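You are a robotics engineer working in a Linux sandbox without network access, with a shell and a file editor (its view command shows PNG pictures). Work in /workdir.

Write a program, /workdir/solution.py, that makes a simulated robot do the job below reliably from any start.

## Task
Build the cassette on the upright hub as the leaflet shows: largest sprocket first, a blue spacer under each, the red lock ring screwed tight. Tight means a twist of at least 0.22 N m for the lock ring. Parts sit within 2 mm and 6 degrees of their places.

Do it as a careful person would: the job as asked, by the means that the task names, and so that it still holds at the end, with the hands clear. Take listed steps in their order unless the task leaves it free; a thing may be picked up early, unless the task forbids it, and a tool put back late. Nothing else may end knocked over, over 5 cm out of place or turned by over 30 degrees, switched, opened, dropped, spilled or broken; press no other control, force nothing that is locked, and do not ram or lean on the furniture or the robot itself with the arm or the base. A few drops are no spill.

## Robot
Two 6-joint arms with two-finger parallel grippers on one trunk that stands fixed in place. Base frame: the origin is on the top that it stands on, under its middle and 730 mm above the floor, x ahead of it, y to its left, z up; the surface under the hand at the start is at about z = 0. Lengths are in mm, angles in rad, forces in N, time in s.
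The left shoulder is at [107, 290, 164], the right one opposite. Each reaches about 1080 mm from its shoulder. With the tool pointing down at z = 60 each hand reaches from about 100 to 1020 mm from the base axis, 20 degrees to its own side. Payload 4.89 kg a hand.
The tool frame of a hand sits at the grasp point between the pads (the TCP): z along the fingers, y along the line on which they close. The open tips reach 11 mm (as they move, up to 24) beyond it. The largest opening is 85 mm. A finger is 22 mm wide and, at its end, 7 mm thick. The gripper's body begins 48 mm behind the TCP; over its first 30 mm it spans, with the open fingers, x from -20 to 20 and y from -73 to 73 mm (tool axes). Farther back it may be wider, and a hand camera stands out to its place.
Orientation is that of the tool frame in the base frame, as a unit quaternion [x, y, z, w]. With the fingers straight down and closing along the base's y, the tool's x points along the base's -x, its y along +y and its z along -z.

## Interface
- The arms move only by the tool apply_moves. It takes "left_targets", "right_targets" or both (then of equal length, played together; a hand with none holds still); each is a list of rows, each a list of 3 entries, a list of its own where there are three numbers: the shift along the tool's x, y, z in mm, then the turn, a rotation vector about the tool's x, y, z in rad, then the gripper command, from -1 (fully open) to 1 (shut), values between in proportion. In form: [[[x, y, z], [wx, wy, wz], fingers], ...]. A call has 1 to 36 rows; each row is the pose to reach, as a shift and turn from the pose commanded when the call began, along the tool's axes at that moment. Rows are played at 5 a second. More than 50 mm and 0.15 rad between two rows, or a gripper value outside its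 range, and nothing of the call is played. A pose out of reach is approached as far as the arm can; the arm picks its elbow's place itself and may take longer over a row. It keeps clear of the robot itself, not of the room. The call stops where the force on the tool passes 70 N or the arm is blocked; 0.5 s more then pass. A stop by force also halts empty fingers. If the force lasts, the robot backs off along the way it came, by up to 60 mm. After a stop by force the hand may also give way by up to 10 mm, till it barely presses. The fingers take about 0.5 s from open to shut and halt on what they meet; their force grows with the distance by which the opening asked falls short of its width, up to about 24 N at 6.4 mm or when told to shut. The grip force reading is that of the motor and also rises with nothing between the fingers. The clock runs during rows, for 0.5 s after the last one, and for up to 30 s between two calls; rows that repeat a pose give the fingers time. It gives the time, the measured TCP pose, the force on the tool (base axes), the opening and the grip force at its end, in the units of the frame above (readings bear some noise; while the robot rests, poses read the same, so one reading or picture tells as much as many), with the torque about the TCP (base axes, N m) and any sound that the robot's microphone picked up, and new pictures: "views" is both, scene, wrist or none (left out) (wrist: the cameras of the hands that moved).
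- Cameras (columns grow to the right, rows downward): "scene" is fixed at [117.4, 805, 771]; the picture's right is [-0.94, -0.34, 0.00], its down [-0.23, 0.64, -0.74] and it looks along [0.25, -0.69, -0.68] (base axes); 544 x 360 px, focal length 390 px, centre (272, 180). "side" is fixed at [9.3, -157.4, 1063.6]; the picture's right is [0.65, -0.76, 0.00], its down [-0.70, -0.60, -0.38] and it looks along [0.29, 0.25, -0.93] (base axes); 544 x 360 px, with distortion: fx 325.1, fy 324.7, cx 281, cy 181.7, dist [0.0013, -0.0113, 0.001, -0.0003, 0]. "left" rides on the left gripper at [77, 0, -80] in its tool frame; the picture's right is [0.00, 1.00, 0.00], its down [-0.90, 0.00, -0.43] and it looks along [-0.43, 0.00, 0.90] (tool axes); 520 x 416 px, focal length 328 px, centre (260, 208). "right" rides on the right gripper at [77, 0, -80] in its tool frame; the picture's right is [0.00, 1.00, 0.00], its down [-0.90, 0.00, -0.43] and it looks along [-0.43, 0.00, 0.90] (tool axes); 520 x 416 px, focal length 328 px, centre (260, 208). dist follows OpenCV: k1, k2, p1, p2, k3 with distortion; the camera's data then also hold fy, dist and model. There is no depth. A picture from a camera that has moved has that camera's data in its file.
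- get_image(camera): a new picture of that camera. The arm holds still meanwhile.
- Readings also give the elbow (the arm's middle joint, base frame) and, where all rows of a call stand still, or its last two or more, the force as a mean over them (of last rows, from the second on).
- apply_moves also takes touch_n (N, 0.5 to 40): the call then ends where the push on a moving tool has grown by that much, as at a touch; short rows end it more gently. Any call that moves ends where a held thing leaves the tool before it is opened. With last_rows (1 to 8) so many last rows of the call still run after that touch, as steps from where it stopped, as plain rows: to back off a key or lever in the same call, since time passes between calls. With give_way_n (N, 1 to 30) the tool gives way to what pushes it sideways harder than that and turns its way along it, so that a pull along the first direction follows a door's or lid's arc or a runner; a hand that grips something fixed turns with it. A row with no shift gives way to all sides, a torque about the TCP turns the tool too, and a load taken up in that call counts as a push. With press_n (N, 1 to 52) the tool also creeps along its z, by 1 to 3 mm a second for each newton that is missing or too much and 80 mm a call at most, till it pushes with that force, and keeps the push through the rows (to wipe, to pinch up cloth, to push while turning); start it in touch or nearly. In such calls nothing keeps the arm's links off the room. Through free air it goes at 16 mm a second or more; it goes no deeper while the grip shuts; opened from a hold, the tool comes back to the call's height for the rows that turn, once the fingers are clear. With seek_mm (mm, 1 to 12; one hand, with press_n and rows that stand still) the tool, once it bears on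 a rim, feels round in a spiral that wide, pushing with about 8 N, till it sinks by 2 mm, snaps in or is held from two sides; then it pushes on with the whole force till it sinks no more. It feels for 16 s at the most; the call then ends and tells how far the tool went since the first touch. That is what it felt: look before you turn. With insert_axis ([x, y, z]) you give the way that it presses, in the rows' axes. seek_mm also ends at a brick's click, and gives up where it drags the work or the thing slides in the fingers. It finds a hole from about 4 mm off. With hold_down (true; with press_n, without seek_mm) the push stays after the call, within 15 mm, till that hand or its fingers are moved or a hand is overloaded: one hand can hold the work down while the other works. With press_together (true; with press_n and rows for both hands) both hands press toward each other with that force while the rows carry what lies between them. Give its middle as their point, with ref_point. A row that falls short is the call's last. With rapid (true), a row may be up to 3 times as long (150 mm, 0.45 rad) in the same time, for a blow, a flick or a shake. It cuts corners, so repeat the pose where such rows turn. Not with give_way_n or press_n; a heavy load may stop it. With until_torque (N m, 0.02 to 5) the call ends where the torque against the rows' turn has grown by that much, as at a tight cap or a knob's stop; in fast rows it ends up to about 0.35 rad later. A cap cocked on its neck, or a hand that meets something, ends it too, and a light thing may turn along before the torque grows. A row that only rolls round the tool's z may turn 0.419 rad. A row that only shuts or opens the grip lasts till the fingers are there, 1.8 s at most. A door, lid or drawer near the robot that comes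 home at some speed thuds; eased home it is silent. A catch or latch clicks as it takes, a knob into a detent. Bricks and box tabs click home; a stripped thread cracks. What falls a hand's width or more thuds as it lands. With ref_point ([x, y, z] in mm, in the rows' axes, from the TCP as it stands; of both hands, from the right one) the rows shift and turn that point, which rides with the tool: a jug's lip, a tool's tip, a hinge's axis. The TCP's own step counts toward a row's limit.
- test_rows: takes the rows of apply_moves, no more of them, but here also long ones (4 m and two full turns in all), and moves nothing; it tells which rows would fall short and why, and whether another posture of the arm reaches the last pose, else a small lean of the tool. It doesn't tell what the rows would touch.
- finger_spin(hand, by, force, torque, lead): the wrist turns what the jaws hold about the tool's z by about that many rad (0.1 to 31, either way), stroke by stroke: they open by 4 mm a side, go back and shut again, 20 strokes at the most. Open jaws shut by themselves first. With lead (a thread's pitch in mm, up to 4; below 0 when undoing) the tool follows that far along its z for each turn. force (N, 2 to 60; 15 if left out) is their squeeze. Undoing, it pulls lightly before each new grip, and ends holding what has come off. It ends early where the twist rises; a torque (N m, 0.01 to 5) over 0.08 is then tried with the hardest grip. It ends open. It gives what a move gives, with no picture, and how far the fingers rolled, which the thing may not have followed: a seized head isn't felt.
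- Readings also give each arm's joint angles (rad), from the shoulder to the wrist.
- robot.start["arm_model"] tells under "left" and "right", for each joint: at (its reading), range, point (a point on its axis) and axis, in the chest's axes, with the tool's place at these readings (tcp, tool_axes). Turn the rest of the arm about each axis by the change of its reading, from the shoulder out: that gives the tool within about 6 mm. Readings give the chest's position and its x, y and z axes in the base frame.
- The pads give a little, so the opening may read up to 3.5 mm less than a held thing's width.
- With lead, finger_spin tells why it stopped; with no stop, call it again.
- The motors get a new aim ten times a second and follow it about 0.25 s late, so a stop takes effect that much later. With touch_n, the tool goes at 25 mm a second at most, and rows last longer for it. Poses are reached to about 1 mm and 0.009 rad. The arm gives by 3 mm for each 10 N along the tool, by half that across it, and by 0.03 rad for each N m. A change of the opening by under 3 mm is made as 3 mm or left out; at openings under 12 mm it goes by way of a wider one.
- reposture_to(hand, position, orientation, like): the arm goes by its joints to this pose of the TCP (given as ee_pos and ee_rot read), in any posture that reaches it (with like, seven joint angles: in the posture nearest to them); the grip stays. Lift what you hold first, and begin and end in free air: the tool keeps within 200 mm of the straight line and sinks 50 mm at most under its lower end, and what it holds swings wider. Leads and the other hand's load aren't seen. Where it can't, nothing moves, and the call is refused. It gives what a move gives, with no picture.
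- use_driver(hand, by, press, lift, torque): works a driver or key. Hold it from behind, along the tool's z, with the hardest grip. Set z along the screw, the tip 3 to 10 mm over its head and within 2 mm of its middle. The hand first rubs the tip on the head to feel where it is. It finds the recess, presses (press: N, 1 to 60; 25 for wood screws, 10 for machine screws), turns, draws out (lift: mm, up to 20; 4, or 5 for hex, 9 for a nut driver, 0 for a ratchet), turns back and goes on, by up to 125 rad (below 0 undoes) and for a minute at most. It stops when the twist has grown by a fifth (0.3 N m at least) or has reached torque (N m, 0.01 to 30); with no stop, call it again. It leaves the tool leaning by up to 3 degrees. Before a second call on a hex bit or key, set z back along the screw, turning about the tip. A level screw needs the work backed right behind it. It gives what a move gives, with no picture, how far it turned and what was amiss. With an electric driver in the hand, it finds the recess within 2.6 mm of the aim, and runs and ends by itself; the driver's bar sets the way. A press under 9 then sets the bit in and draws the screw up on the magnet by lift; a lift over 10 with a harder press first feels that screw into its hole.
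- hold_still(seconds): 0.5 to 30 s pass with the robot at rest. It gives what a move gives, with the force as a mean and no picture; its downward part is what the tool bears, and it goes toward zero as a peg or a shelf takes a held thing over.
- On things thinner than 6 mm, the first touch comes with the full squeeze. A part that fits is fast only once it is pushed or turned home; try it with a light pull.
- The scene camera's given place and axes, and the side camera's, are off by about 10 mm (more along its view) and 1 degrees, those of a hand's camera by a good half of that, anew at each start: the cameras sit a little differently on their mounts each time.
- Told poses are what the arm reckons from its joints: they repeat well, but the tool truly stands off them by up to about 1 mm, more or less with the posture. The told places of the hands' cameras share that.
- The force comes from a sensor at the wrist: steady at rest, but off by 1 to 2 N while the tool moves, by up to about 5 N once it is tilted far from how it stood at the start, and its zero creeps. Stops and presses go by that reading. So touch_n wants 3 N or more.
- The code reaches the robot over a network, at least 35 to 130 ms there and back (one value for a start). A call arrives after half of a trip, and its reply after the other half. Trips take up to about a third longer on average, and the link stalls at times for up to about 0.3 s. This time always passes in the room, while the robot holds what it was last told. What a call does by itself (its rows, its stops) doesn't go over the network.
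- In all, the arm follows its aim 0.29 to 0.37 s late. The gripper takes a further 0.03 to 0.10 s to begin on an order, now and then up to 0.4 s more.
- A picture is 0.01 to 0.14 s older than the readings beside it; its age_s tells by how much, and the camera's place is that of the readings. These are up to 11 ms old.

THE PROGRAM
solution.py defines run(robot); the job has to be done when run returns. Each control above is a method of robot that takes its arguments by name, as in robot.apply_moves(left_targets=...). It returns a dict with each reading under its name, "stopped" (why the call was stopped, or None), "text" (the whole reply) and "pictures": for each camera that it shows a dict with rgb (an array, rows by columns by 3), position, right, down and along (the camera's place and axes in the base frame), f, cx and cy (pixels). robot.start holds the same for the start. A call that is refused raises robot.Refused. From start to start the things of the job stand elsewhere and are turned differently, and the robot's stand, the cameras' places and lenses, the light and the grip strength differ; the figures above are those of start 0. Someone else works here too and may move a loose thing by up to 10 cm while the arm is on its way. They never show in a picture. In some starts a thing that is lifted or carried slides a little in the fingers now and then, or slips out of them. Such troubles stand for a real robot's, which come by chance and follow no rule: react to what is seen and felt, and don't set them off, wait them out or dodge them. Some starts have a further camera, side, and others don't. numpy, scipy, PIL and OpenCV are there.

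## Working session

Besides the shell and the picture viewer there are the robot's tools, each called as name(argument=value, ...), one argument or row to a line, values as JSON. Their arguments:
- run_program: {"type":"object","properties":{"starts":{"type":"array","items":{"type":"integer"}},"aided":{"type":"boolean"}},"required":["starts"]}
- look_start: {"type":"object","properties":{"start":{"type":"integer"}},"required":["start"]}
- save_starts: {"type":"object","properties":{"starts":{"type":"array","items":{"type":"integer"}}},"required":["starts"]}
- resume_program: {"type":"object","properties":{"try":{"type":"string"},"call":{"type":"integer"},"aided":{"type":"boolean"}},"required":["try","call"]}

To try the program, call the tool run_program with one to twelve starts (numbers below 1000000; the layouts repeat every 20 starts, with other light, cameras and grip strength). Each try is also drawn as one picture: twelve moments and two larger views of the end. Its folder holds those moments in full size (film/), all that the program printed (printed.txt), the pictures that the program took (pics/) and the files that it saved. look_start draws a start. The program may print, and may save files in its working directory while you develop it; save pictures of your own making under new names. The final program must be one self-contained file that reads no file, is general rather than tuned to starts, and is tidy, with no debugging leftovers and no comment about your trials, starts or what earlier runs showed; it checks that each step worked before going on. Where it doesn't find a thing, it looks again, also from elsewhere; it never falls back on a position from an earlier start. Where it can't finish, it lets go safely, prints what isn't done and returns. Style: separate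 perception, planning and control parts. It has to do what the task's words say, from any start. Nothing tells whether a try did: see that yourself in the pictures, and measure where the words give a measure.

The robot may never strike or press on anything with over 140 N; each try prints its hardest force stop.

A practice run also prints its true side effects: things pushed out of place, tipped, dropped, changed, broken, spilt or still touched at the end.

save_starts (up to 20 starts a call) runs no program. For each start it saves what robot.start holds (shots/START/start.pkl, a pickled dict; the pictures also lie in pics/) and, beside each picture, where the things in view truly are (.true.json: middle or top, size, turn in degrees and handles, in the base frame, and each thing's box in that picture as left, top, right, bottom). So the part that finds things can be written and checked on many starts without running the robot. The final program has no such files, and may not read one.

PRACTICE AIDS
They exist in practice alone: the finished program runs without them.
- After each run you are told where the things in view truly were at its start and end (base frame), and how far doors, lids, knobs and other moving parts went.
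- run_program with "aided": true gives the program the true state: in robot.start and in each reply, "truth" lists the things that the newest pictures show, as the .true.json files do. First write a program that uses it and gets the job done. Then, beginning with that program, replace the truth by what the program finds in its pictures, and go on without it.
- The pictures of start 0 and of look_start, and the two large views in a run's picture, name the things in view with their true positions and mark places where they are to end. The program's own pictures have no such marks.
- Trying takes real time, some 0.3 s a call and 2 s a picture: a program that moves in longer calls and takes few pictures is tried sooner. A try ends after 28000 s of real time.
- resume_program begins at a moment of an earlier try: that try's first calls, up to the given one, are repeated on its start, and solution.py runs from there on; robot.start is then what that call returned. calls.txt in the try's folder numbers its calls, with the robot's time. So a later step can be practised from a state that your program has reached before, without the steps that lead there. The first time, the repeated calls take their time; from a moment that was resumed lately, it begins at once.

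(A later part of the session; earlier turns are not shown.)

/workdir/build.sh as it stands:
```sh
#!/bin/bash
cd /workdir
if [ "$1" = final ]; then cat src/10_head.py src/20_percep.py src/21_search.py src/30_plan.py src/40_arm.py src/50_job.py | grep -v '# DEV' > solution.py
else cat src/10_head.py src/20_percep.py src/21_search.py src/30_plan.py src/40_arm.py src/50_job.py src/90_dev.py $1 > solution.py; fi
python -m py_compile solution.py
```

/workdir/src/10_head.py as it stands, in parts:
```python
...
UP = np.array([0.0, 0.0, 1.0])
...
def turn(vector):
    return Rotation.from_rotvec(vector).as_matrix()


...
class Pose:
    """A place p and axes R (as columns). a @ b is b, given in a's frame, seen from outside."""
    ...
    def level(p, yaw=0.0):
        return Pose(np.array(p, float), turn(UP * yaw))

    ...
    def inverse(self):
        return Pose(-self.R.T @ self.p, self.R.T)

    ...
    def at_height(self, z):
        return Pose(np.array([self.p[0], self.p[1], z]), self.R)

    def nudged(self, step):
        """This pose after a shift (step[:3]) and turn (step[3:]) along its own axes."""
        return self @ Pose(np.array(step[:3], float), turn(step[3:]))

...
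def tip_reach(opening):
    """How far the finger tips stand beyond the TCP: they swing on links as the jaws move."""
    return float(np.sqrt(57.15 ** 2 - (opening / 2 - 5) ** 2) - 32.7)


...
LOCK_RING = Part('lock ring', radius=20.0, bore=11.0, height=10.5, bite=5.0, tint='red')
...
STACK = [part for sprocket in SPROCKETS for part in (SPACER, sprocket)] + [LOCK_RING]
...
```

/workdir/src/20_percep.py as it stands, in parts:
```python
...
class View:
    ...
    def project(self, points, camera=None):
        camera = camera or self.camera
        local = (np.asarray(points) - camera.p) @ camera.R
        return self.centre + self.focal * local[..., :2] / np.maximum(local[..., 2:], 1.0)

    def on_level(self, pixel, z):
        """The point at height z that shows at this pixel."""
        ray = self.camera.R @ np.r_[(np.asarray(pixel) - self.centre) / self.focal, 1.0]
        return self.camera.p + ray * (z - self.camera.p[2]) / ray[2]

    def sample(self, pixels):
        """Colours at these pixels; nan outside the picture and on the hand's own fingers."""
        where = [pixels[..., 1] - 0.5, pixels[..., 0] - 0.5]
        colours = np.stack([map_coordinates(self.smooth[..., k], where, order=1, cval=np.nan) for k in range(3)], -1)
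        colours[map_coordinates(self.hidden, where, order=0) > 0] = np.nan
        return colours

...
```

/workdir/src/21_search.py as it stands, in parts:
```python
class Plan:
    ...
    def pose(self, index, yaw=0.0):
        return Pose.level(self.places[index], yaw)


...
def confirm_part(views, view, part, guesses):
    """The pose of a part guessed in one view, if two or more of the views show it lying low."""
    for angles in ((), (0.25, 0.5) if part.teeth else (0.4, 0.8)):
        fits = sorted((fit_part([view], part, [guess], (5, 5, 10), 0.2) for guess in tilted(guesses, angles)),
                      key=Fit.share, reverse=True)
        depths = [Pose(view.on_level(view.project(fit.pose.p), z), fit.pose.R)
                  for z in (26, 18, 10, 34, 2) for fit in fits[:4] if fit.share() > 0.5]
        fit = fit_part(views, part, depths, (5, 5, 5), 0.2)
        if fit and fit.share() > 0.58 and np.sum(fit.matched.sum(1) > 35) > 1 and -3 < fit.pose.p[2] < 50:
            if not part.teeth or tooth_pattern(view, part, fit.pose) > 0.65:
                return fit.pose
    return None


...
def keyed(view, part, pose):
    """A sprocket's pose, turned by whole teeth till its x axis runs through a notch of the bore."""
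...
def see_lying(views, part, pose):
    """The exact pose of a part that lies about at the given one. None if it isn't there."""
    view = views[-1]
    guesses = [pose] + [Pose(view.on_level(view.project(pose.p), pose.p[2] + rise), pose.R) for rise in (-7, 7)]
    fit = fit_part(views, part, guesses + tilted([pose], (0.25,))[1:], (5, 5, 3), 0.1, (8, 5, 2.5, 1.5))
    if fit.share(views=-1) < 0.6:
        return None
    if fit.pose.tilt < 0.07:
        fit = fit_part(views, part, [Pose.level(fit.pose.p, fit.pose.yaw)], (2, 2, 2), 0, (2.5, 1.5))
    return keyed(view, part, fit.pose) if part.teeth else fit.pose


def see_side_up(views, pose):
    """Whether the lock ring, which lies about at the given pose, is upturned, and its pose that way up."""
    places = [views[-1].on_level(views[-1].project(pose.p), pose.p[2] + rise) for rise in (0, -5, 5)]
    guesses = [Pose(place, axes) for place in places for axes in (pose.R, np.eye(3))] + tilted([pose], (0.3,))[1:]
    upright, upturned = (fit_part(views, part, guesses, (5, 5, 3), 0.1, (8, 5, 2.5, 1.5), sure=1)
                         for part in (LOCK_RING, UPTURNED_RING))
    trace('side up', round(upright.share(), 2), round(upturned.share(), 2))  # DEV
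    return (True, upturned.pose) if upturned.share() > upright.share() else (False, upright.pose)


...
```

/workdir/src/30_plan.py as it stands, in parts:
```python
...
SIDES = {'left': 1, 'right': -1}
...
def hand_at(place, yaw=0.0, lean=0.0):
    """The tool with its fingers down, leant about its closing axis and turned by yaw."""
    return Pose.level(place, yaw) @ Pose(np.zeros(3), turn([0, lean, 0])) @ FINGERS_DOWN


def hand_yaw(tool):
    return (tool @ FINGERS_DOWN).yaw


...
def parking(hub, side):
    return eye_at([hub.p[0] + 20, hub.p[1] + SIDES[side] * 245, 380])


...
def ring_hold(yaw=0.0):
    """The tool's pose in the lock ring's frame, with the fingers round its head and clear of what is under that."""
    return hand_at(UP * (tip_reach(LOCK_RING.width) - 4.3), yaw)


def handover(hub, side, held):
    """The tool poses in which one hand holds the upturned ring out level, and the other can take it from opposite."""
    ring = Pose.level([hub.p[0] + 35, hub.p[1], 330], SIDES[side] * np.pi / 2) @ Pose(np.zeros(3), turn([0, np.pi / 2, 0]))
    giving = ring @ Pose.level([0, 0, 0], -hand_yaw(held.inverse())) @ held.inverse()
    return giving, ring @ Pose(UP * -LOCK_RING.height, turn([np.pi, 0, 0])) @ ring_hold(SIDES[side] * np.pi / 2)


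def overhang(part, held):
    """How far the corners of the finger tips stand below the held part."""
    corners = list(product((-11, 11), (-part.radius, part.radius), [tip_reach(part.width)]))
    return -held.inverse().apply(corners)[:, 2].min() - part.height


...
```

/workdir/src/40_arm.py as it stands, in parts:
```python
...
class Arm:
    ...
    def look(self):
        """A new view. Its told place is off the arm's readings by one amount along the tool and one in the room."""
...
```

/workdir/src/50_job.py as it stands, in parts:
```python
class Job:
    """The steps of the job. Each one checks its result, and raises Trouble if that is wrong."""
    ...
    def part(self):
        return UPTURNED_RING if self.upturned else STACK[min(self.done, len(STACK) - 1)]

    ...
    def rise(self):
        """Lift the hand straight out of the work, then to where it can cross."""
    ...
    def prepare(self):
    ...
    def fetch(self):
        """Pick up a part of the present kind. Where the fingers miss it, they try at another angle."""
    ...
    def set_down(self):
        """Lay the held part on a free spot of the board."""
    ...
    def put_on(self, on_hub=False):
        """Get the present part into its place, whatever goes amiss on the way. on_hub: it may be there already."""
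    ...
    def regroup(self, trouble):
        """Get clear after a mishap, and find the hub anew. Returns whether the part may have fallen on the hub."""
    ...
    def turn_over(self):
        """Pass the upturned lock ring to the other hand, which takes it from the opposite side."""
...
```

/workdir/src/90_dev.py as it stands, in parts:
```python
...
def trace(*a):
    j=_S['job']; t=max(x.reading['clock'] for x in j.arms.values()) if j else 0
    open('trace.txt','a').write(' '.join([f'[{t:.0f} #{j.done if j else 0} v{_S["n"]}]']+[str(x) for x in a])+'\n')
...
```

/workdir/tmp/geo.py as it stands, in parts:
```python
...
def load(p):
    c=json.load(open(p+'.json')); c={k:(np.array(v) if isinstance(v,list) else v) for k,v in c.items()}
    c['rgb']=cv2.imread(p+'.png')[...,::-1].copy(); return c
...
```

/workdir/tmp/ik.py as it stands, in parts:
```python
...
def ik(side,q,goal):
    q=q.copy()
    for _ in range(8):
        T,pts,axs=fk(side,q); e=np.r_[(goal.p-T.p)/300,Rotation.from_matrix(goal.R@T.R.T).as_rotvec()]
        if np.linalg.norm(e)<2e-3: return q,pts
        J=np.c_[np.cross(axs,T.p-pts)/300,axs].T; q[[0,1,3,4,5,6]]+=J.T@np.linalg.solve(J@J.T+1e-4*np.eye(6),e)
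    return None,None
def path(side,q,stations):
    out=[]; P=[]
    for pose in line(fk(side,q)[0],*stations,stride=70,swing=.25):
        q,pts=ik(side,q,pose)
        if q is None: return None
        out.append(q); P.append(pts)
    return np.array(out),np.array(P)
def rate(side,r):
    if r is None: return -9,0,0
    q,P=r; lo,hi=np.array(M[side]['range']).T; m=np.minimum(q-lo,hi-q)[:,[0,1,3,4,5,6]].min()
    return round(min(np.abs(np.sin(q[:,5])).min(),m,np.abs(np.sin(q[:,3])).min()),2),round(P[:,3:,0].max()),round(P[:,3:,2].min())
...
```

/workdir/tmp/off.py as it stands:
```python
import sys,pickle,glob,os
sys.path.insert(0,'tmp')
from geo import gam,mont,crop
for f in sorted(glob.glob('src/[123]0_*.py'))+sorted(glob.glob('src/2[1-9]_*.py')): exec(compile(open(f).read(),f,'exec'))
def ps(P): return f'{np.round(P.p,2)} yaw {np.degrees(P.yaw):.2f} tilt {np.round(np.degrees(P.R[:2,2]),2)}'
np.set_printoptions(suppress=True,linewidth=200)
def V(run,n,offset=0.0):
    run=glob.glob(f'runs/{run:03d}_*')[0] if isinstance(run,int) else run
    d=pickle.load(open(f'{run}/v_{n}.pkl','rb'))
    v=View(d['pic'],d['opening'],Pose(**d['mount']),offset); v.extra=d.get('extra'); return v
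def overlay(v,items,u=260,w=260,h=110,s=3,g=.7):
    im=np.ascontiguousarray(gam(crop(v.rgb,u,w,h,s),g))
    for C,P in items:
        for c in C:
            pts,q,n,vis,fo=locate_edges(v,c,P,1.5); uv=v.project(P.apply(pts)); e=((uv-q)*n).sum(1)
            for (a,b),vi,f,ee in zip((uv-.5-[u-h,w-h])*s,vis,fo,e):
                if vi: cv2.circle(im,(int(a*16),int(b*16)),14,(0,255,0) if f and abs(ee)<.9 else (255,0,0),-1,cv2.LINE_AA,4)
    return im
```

```bash
cd /workdir; cat > tmp/ik2.py <<'E'
exec(open('tmp/ik.py').read().split("if __name__")[0])
hub=Pose.level([335,95,133]); Q={s:path(s,np.array(M[s]['at']),[parking(hub,s)])[0][-1] for s in SIDES}
for (x,y,z,h,e) in [(330,100,450,-.5,-.4),(280,100,450,-.5,-.4),(280,50,450,-.5,-.4),(330,100,420,-.5,-.3),(330,100,450,-.6,-.2),(330,100,450,-.7,-.4)]:
  print((x,y,z,h,e))
  F=Pose.level([x,y,z],h)
  for s,sg in SIDES.items():
    ring=F@Pose(np.zeros(3),turn([-sg*np.pi/2+e,0,0]))
    out=[]
    for lean in (0,.22,.4,.55,-.22,-.4):
        t=ring@hand_at(np.zeros(3),0,lean)
        out.append(rate(s,path(s,Q[s],[parking(hub,s).at_height(z),t,t.nudged([0,0,-130,0,0,0]),parking(hub,s)])))
    print('  give',s,out)
    out=[]
    for roll in (0,np.pi/2,-np.pi/2):
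        t=ring@ring_hold(roll)
        r=path(s,Q[s],[t.nudged([0,0,-130,0,0,0]),t,hand_at(t.p)])
        out.append((round(roll,1),rate(s,r),np.round(t.R[:,0],1).tolist(), r and np.round(r[0][:,6].min(),1), r and np.round(r[0][:,6].max(),1)))
    print('  take',s,out)
E
OMP_NUM_THREADS=1 python tmp/ik2.py
```

```text
(330, 100, 450, -0.5, -0.4)
  give left [(np.float64(0.6), 545, 344), (np.float64(0.7), 608, 347), (np.float64(0.76), 651, 352), (np.float64(0.81), 683, 360), (np.float64(0.5), 469, 346), (np.float64(0.41), 451, 352)]
  take left [(0, (np.float64(0.52), 551, 337), [-0.9, 0.5, 0.0], np.float64(-2.1), np.float64(0.5)), (1.6, (np.float64(0.63), 563, 337), [0.2, 0.3, 0.9], np.float64(-0.6), np.float64(0.5)), (-1.6, (np.float64(-0.64), 551, 337), [-0.2, -0.3, -0.9], np.float64(-3.7), np.float64(0.5))]
  give right [(np.float64(0.67), 451, 403), (np.float64(0.6), 451, 403), (np.float64(0.41), 451, 403), (np.float64(0.33), 451, 403), (np.float64(0.7), 451, 403), (np.float64(0.73), 451, 403)]
  take right [(0, (np.float64(0.67), 414, 445), [-0.9, 0.5, 0.0], np.float64(0.3), np.float64(1.4)), (1.6, (np.float64(0.67), 412, 440), [-0.2, -0.3, -0.9], np.float64(-0.2), np.float64(0.9)), (-1.6, (np.float64(0.06), 441, 425), [0.2, 0.3, 0.9], np.float64(0.4), np.float64(3.0))]
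(280, 100, 450, -0.5, -0.4)
  give left [(np.float64(0.61), 493, 344), (np.float64(0.7), 558, 347), (np.float64(0.76), 601, 352), (np.float64(0.81), 634, 360), (np.float64(0.51), 451, 346), (np.float64(0.42), 451, 352)]
  take left [(0, (np.float64(0.54), 499, 337), [-0.9, 0.5, 0.0], np.float64(-2.1), np.float64(0.6)), (1.6, (np.float64(0.63), 526, 337), [0.2, 0.3, 0.9], np.float64(-0.5), np.float64(0.6)), (-1.6, (np.float64(-0.63), 499, 337), [-0.2, -0.3, -0.9], np.float64(-3.7), np.float64(0.6))]
  give right [(np.float64(0.65), 451, 403), (np.float64(0.63), 451, 403), (np.float64(0.43), 451, 403), (np.float64(0.34), 451, 403), (np.float64(0.69), 451, 403), (np.float64(0.73), 451, 403)]
  take right [(0, (np.float64(0.65), 405, 445), [-0.9, 0.5, 0.0], np.float64(0.3), np.float64(1.5)), (1.6, (np.float64(0.65), 406, 440), [-0.2, -0.3, -0.9], np.float64(-0.2), np.float64(0.9)), (-1.6, (np.float64(0.01), 435, 425), [0.2, 0.3, 0.9], np.float64(0.4), np.float64(3.0))]
(280, 50, 450, -0.5, -0.4)
  give left [(np.float64(0.52), 500, 344), (np.float64(0.62), 562, 347), (np.float64(0.69), 611, 352), (np.float64(0.75), 647, 360), (np.float64(0.4), 451, 346), (np.float64(0.15), 451, 352)]
  take left [(0, (np.float64(0.4), 506, 337), [-0.9, 0.5, 0.0], np.float64(-2.3), np.float64(0.7)), (1.6, (np.float64(0.54), 526, 337), [0.2, 0.3, 0.9], np.float64(-0.7), np.float64(0.7)), (-1.6, (np.float64(-0.8), 506, 337), [-0.2, -0.3, -0.9], np.float64(-3.9), np.float64(0.7))]
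  give right [(np.float64(0.6), 451, 403), (np.float64(0.46), 451, 403), (np.float64(0.36), 451, 403), (np.float64(0.34), 451, 403), (np.float64(0.63), 451, 403), (np.float64(0.67), 451, 403)]
  take right [(0, (np.float64(0.6), 405, 445), [-0.9, 0.5, 0.0], np.float64(0.3), np.float64(1.4)), (1.6, (np.float64(0.6), 406, 440), [-0.2, -0.3, -0.9], np.float64(-0.4), np.float64(0.9)), (-1.6, (np.float64(0.07), 435, 425), [0.2, 0.3, 0.9], np.float64(0.4), np.float64(3.0))]
(330, 100, 420, -0.5, -0.3)
  give left [(np.float64(0.58), 539, 340), (np.float64(0.68), 603, 341), (np.float64(0.75), 647, 346), (np.float64(0.81), 678, 351), (np.float64(0.46), 463, 341), (np.float64(0.36), 451, 346)]
  take left [(0, (np.float64(0.53), 546, 334), [-0.9, 0.5, 0.0], np.float64(-2.0), np.float64(0.5)), (1.6, (np.float64(0.6), 554, 334), [0.1, 0.3, 1.0], np.float64(-0.4), np.float64(0.5)), (-1.6, (np.float64(-0.51), 546, 334), [-0.1, -0.3, -1.0], np.float64(-3.6), np.float64(0.5))]
  give right [(np.float64(0.5), 451, 396), (np.float64(0.52), 451, 397), (np.float64(0.33), 451, 396), (np.float64(0.25), 451, 399), (np.float64(0.54), 451, 394), (np.float64(0.59), 451, 390)]
  take right [(0, (np.float64(0.49), 419, 402), [-0.9, 0.5, 0.0], np.float64(0.3), np.float64(1.5)), (1.6, (np.float64(0.49), 410, 402), [-0.1, -0.3, -1.0], np.float64(-0.2), np.float64(0.9)), (-1.6, (np.float64(0.03), 441, 402), [0.1, 0.3, 1.0], np.float64(0.4), np.float64(3.0))]
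(330, 100, 450, -0.6, -0.2)
  give left [(np.float64(0.61), 561, 396), (np.float64(0.71), 622, 397), (np.float64(0.78), 661, 400), (np.float64(0.84), 693, 403), (np.float64(0.49), 490, 397), (np.float64(0.38), 451, 400)]
  take left [(0, (np.float64(0.59), 571, 392), [-0.8, 0.6, 0.0], np.float64(-1.8), np.float64(0.5)), (1.6, (np.float64(0.63), 572, 392), [0.1, 0.2, 1.0], np.float64(-0.3), np.float64(0.5)), (-1.6, (np.float64(-0.34), 571, 392), [-0.1, -0.2, -1.0], np.float64(-3.4), np.float64(0.5))]
  give right [(np.float64(0.49), 451, 400), (np.float64(0.48), 451, 400), (np.float64(0.36), 451, 398), (np.float64(0.2), 451, 397), (np.float64(0.55), 451, 399), (np.float64(0.61), 451, 396)]
  take right [(0, (np.float64(0.47), 415, 404), [-0.8, 0.6, 0.0], np.float64(0.3), np.float64(1.5)), (1.6, (np.float64(0.47), 406, 404), [-0.1, -0.2, -1.0], np.float64(-0.1), np.float64(0.9)), (-1.6, (np.float64(-0.05), 441, 404), [0.1, 0.2, 1.0], np.float64(0.4), np.float64(3.1))]
(330, 100, 450, -0.7, -0.4)
  give left [(np.float64(0.69), 599, 344), (np.float64(0.77), 652, 347), (np.float64(0.83), 693, 352), (np.float64(0.85), 721, 360), (np.float64(0.58), 533, 346), (np.float64(0.49), 470, 352)]
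  take left [(0, (np.float64(0.6), 609, 337), [-0.8, 0.6, 0.0], np.float64(-2.0), np.float64(0.5)), (1.6, (np.float64(0.71), 610, 337), [0.3, 0.3, 0.9], np.float64(-0.4), np.float64(0.5)), (-1.6, (np.float64(-0.53), 609, 337), [-0.3, -0.3, -0.9], np.float64(-3.6), np.float64(0.5))]
  give right [(np.float64(0.7), 451, 403), (np.float64(0.66), 451, 403), (np.float64(0.59), 451, 403), (np.float64(0.41), 451, 403), (np.float64(0.75), 451, 403), (np.float64(0.59), 451, 403)]
  take right [(0, (np.float64(0.7), 414, 440), [-0.8, 0.6, 0.0], np.float64(0.3), np.float64(1.6)), (1.6, (np.float64(0.7), 408, 441), [-0.3, -0.3, -0.9], np.float64(-0.0), np.float64(0.9)), (-1.6, (np.float64(-0.08), 439, 423), [0.3, 0.3, 0.9], np.float64(0.4), np.float64(3.1))]
```

```bash
cd /workdir; python - <<'E'
import re
s=open('src/30_plan.py').read()
old=s[s.index('def handover('):s.index('def overhang(')]
new='''def handover(hub, side, held):
    """The tool poses in which one hand holds the upturned ring out, and the other can take it from opposite.

    They meet on a slanting line, along which neither wrist is stretched straight.
    """
    slant = Pose(np.zeros(3), turn([-SIDES[side] * np.pi / 2 - 0.4, 0, 0]))
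    ring = Pose.level([hub.p[0] - 55, hub.p[1], 450], -0.5) @ slant
    giving = ring @ Pose.level([0, 0, 0], -hand_yaw(held.inverse())) @ held.inverse()
    return giving, ring @ Pose(UP * -LOCK_RING.height, turn([np.pi, 0, 0])) @ ring_hold(np.pi / 2)


'''
open('src/30_plan.py','w').write(s.replace(old,new))
E
cat shots/0/pics/000_scene.true.json | python -c "
import json,sys
d=json.load(sys.stdin)
for t in (d if isinstance(d,list) else d.get('things',d)):
    s=json.dumps(t)
    if 'sprocket' not in s and 'spacer' not in s: print(s[:300])
"; ls shots/0 shots/0/pics
```

```text
shots/0:
pics
start.pkl

shots/0/pics:
000_left.json
000_left.png
000_left.true.json
000_right.json
000_right.png
000_right.true.json
000_scene.json
000_scene.png
000_scene.true.json
000_side.json
000_side.png
000_side.true.json
```

View /workdir/start0/pics/000_scene.png

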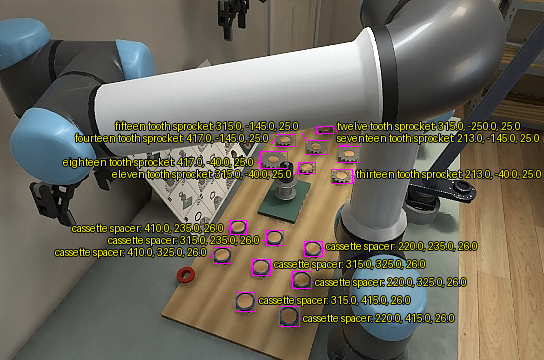

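```bash
cd /workdir; cat > src/dev14.py <<'E'
def _build(self):
    global ring_hold
    self.prepare(); self.done=len(STACK)-1
    for _ in range(4):
        try: self.fetch(); break
        except Trouble as t: self.regroup(t)
    keep_hold=ring_hold
    ring_hold=lambda yaw=0.0: hand_at(UP*(tip_reach(40)-10),yaw)
    self.turn_over(); ring_hold=keep_hold; self.upturned=True
    self.arm.look(); self.set_down(); self.rise(); self.loose=[]
    def stop(self): raise KeyError
    Job.start_thread=stop
    try: self.put_on()
    except KeyError: trace('RING OK')
Job.build=_build
E
sed -i 's/^    view = views\[-1\]\n    guesses/XX/' src/21_search.py
python - <<'E'
s=open('/workdir/src/21_search.py').read()
s=s.replace("""    view = views[-1]
    guesses = [pose] + [Pose(view.on_level(view.project(pose.p), pose.p[2] + rise), pose.R) for rise in (-7, 7)]""","""    guesses = [pose] + [Pose(views[0].along_sight(pose.p, rise), pose.R) for rise in (-7, 7)]""")
s=s.replace("""    return keyed(view, part, fit.pose) if part.teeth else fit.pose""","""    return keyed(views[-1], part, fit.pose) if part.teeth else fit.pose""")
s=s.replace("""    places = [views[-1].on_level(views[-1].project(pose.p), pose.p[2] + rise) for rise in (0, -5, 5)]""","""    places = [views[0].along_sight(pose.p, rise) for rise in (0, -5, 5)]""")
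s=s.replace("""[Pose(view.on_level(view.project(fit.pose.p), z), fit.pose.R)""","""[Pose(view.along_sight(fit.pose.p, z - fit.pose.p[2]), fit.pose.R)""")
open('/workdir/src/21_search.py','w').write(s)
s=open('/workdir/src/20_percep.py').read()
s=s.replace("""    def sample(self, pixels):""","""    def along_sight(self, point, rise):
        \"\"\"The point that shows at the same pixel as this one, and lies higher by rise.\"\"\"
        return self.on_level(self.project(point), point[2] + rise)

    def sample(self, pixels):""")
open('/workdir/src/20_percep.py','w').write(s)
E
grep -n "along_sight" src/2*.py; ./build.sh src/dev14.py
```

```text
src/20_percep.py:48:    def along_sight(self, point, rise):
src/21_search.py:94:        depths = [Pose(view.along_sight(fit.pose.p, z - fit.pose.p[2]), fit.pose.R)
src/21_search.py:140:    guesses = [pose] + [Pose(views[0].along_sight(pose.p, rise), pose.R) for rise in (-7, 7)]
src/21_search.py:151:    places = [views[0].along_sight(pose.p, rise) for rise in (0, -5, 5)]
```

run_program(
  starts=[30,28],
)

```text
start 30: the program ran to its end; ended at 246 s after 139 calls; force stops 0; side effects: none; picture: runs/041_start30/film.png
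truly, at the start (base frame, mm): cassette spacer middle [220.0, 235.0, 26.0], turned -90.0 degrees; eighteen tooth sprocket middle [417.0, -40.0, 25.0], turned -90.0 degrees; cassette spacer middle [220.0, 325.0, 26.0], turned -90.0 degrees; seventeen tooth sprocket middle [213.0, -145.0, 25.0], turned -73.0 degrees; cassette spacer middle [220.0, 415.0, 26.0], turned -90.0 degrees; sixteen tooth sprocket middle [417.0, -250.0, 25.0], turned -56.0 degrees; cassette spacer middle [315.0, 235.0, 26.0], turned -90.0 degrees; fifteen tooth sprocket middle [315.0, -145.0, 25.0], turned -39.0 degrees; cassette spacer middle [315.0, 325.0, 26.0], turned -90.0 degrees; fourteen tooth sprocket middle [417.0, -145.0, 25.0], turned -22.0 degrees; cassette spacer middle [315.0, 415.0, 26.0], turned -90.0 degrees; thirteen tooth sprocket middle [213.0, -40.0, 25.0], turned -5.0 degrees; cassette spacer middle [410.0, 235.0, 26.0], turned -90.0 degrees; twelve tooth sprocket middle [315.0, -250.0, 25.0], turned 12.0 degrees; cassette spacer middle [410.0, 325.0, 26.0], turned -90.0 degrees; eleven tooth sprocket middle [315.0, -40.0, 25.0], turned 29.0 degrees
truly, at the end (base frame, mm): cassette spacer middle [220.0, 235.0, 26.0], turned -90.0 degrees; eighteen tooth sprocket middle [417.0, -40.0, 25.0], turned -90.0 degrees; cassette spacer middle [220.0, 325.0, 26.0], turned -90.0 degrees; seventeen tooth sprocket middle [213.0, -145.0, 25.0], turned -73.0 degrees; cassette spacer middle [220.0, 415.0, 26.0], turned -90.0 degrees; sixteen tooth sprocket middle [417.0, -250.0, 25.0], turned -56.0 degrees; cassette spacer middle [315.0, 235.0, 26.0], turned -90.0 degrees; fifteen tooth sprocket middle [315.0, -145.0, 25.0], turned -39.0 degrees; cassette spacer middle [315.0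, 325.0, 26.0], turned -90.0 degrees; fourteen tooth sprocket middle [417.0, -145.0, 25.0], turned -22.0 degrees; cassette spacer middle [315.0, 415.0, 26.0], turned -90.0 degrees; thirteen tooth sprocket middle [213.0, -40.0, 25.0], turned -5.0 degrees; cassette spacer middle [410.0, 235.0, 26.0], turned -90.0 degrees; twelve tooth sprocket middle [315.0, -250.0, 25.0], turned 12.0 degrees; cassette spacer middle [410.0, 325.0, 26.0], turned -90.0 degrees; eleven tooth sprocket middle [315.0, -40.0, 25.0], turned 29.0 degrees
The cassette is built and the lock ring is tight.

start 28: the program ran to its end; ended at 235 s after 139 calls; force stops 0; side effects: none; picture: runs/041_start28/film.png
truly, at the start (base frame, mm): cassette spacer middle [270.0, 185.0, 26.0], turned -90.0 degrees; eighteen tooth sprocket middle [467.0, -90.0, 25.0], turned -90.0 degrees; cassette spacer middle [270.0, 275.0, 26.0], turned -90.0 degrees; seventeen tooth sprocket middle [263.0, -195.0, 25.0], turned -73.0 degrees; cassette spacer middle [270.0, 365.0, 26.0], turned -90.0 degrees; sixteen tooth sprocket middle [467.0, -300.0, 25.0], turned -56.0 degrees; cassette spacer middle [365.0, 185.0, 26.0], turned -90.0 degrees; fifteen tooth sprocket middle [365.0, -195.0, 25.0], turned -39.0 degrees; cassette spacer middle [365.0, 275.0, 26.0], turned -90.0 degrees; fourteen tooth sprocket middle [467.0, -195.0, 25.0], turned -22.0 degrees; cassette spacer middle [365.0, 365.0, 26.0], turned -90.0 degrees; thirteen tooth sprocket middle [263.0, -90.0, 25.0], turned -5.0 degrees; cassette spacer middle [460.0, 185.0, 26.0], turned -90.0 degrees; twelve tooth sprocket middle [365.0, -300.0, 25.0], turned 12.0 degrees; cassette spacer middle [460.0, 275.0, 26.0],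 turned -90.0 degrees; eleven tooth sprocket middle [365.0, -90.0, 25.0], turned 29.0 degrees
truly, at the end (base frame, mm): cassette spacer middle [270.0, 185.0, 26.0], turned -90.0 degrees; eighteen tooth sprocket middle [467.0, -90.0, 25.0], turned -90.0 degrees; cassette spacer middle [270.0, 275.0, 26.0], turned -90.0 degrees; seventeen tooth sprocket middle [263.0, -195.0, 25.0], turned -73.0 degrees; cassette spacer middle [270.0, 365.0, 26.0], turned -90.0 degrees; sixteen tooth sprocket middle [467.0, -300.0, 25.0], turned -56.0 degrees; cassette spacer middle [365.0, 185.0, 26.0], turned -90.0 degrees; fifteen tooth sprocket middle [365.0, -195.0, 25.0], turned -39.0 degrees; cassette spacer middle [365.0, 275.0, 26.0], turned -90.0 degrees; fourteen tooth sprocket middle [467.0, -195.0, 25.0], turned -22.0 degrees; cassette spacer middle [365.0, 365.0, 26.0], turned -90.0 degrees; thirteen tooth sprocket middle [263.0, -90.0, 25.0], turned -5.0 degrees; cassette spacer middle [460.0, 185.0, 26.0], turned -90.0 degrees; twelve tooth sprocket middle [365.0, -300.0, 25.0], turned 12.0 degrees; cassette spacer middle [460.0, 275.0, 26.0], turned -90.0 degrees; eleven tooth sprocket middle [365.0, -90.0, 25.0], turned 29.0 degrees
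The cassette is built and the lock ring is tight.
```

```bash
cd /workdir; for d in runs/041_*; do echo == $d; grep -v -E "mount|felt" $d/trace.txt | cut -c1-200; done
```

```text
== runs/041_start28
[34 #0 v9] survey right False 12[ 365 -301   26] 15[ 365 -196   26] 11[365 -91  25] 13[263 -90  24] 14[ 467 -196   25] 16[ 467 -301   26] 18[467 -91  25] 17[ 263 -195   25]
[72 #0 v17] survey left False lo[440 430  22] sp[364 276  27] sp[364 366  27] sp[269 185  25] sp[364 185  26] sp[269 366  27] sp[269 275  26] sp[460 186  26] sp[460 276  26]
[90 #16 v18] side up 1.0 0.83
[98 #16 v19] side up 0.99 0.66
[98 #16 v19] pick lock ring [441.0, 429.1, 20.9] y-0.1 t[0.0, 0.0] hand 0 0.0
[103 #16 v19] grip 39.5 bite 5.4 [-0.2 -0.5  1.1] [-0.6  0.4  0.3]
[121 #16 v19] taken 39.5 [-6.3  3.5 -6.3] [-2.7  3.2 -1.1]
[140 #16 v20] stop right [265.1, 45.5, 36.5] y-10.0 t[-0.0, -0.1] [0.5 0.3 0.4] stopped in row 21 (right hand): the force on the tool changed by as much as was asked; the commanded pose now lies on th
[152 #16 v23] survey left False lo[266  46  18]
[157 #16 v24] side up 1.0 1.0
[165 #16 v25] side up 0.59 0.93
[176 #16 v26] side up 0.61 0.97
[176 #16 v26] pick upturned lock ring [265.0, 45.3, 21.8] y0.0 t[0.0, 0.0] hand 0 0.0
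[182 #16 v26] grip 40.0 bite 9.7 [0.2 0.5 1.2] [-1.2  0.7 -0.5]
[199 #16 v26] taken 40.0 [-7.1  2.7 -5.8] [-2.8  2.6 -0.8]
[211 #16 v27] held [-0.8, 0.0, -18.4] y0.0 t[-1.2, 0.7]
[211 #16 v27] hub [385.2, 45.1, 133.0] y-90.1 t[0.1, 0.0] [46 56 48 48 72] [46 49  7 43 51]
[214 #16 v28] held [-0.7, 0.0, -18.6] y0.0 t[-1.1, 0.6]
[214 #16 v28] hub [385.4, 45.0, 133.0] y-90.2 t[0.1, 0.0] [ 94  92  96  96 144] [94 71 27 54 91]
[214 #16 v28] RING OK
== runs/041_start30
[35 #0 v9] survey right False 12[ 315 -250   25] 14[ 417 -145   25] 16[ 417 -250   26] 18[417 -40  25] 15[ 315 -145   25] 13[213 -40  24] 17[ 213 -145   25] 11[315 -40  25]
[77 #0 v17] survey left False lo[317 465  22] sp[314 415  28] sp[314 325  27] sp[314 235  27] sp[219 325  26] sp[219 235  26] sp[219 415  27] sp[410 325  26] sp[410 236  26]
[94 #16 v18] side up 0.99 0.86
[103 #16 v19] side up 0.97 0.66
[103 #16 v19] pick lock ring [317.9, 465.2, 20.7] y0.2 t[0.0, 0.0] hand 45 0.0
[109 #16 v19] grip 39.6 bite 4.6 [0.  0.1 0.9] [-0.4 -0.6 -0.5]
[127 #16 v19] taken 39.6 [ 0.  -0.5 -2.7] [-0.9 -1.5 -6.3]
[160 #16 v23] survey left False lo[217  97  21]
[165 #16 v24] side up 1.0 0.98
[174 #16 v25] side up 0.68 0.94
[185 #16 v26] side up 0.71 0.97
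[185 #16 v26] pick upturned lock ring [215.6, 95.0, 21.5] y0.1 t[0.0, 0.0] hand 0 0.0
[191 #16 v26] grip 40.0 bite 9.6 [-0.1 -0.1  0.2] [-0.7 -0.5 -0.5]
[209 #16 v26] taken 40.0 [ 1.2 -2.8 -3.5] [-1.2 -2.1 -6. ]
[221 #16 v27] held [0.4, 0.2, -18.4] y-0.0 t[1.5, -1.1]
[221 #16 v27] hub [335.3, 95.4, 133.3] y-90.1 t[-0.0, 0.0] [46 59 48 48 72] [46 55 11 47 48]
[224 #16 v28] held [0.3, 0.3, -18.6] y-0.0 t[0.6, -0.7]
[224 #16 v28] hub [335.4, 95.3, 133.3] y-90.1 t[-0.0, 0.0] [ 94  95  96  96 144] [94 82 29 67 91]
[224 #16 v28] RING OK
```

View /workdir/runs/041_start30/film.png

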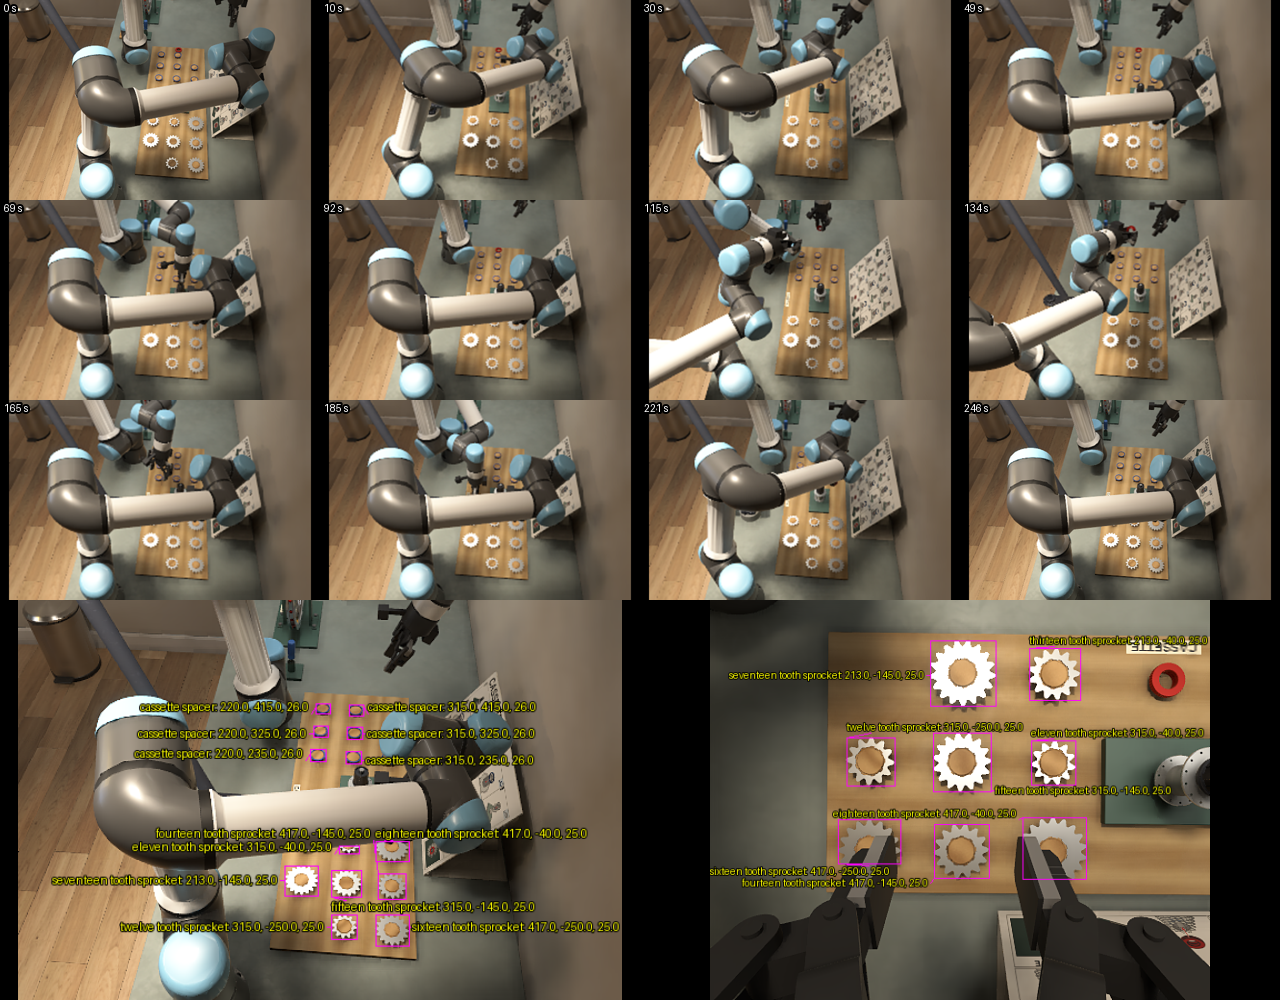

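```bash
cd /workdir; rm -rf old/src_v2b; cp -r src old/src_v2b; ./build.sh; tail -5 solution.py | cut -c1-120; df -h . | tail -1
```

```text
    _S['n']+=1; j=_S['job']
    extra=dict(side=j.arm.side,clock=max(x.reading['clock'] for x in j.arms.values()),loose=[(STACK.index(k),q.__dict__)
    pickle.dump(dict(pic=dict(rgb=view.rgb,position=view.told.p,right=view.told.R[:,0],down=view.told.R[:,1],along=view.
def finish(job):
    pickle.dump(dict(hub=job.hub.__dict__,posts=job.posts,held=job.held and job.held.__dict__,seat=job.seat,done=job.don
/dev/vda        252G  5.7G   76G   7% /
```

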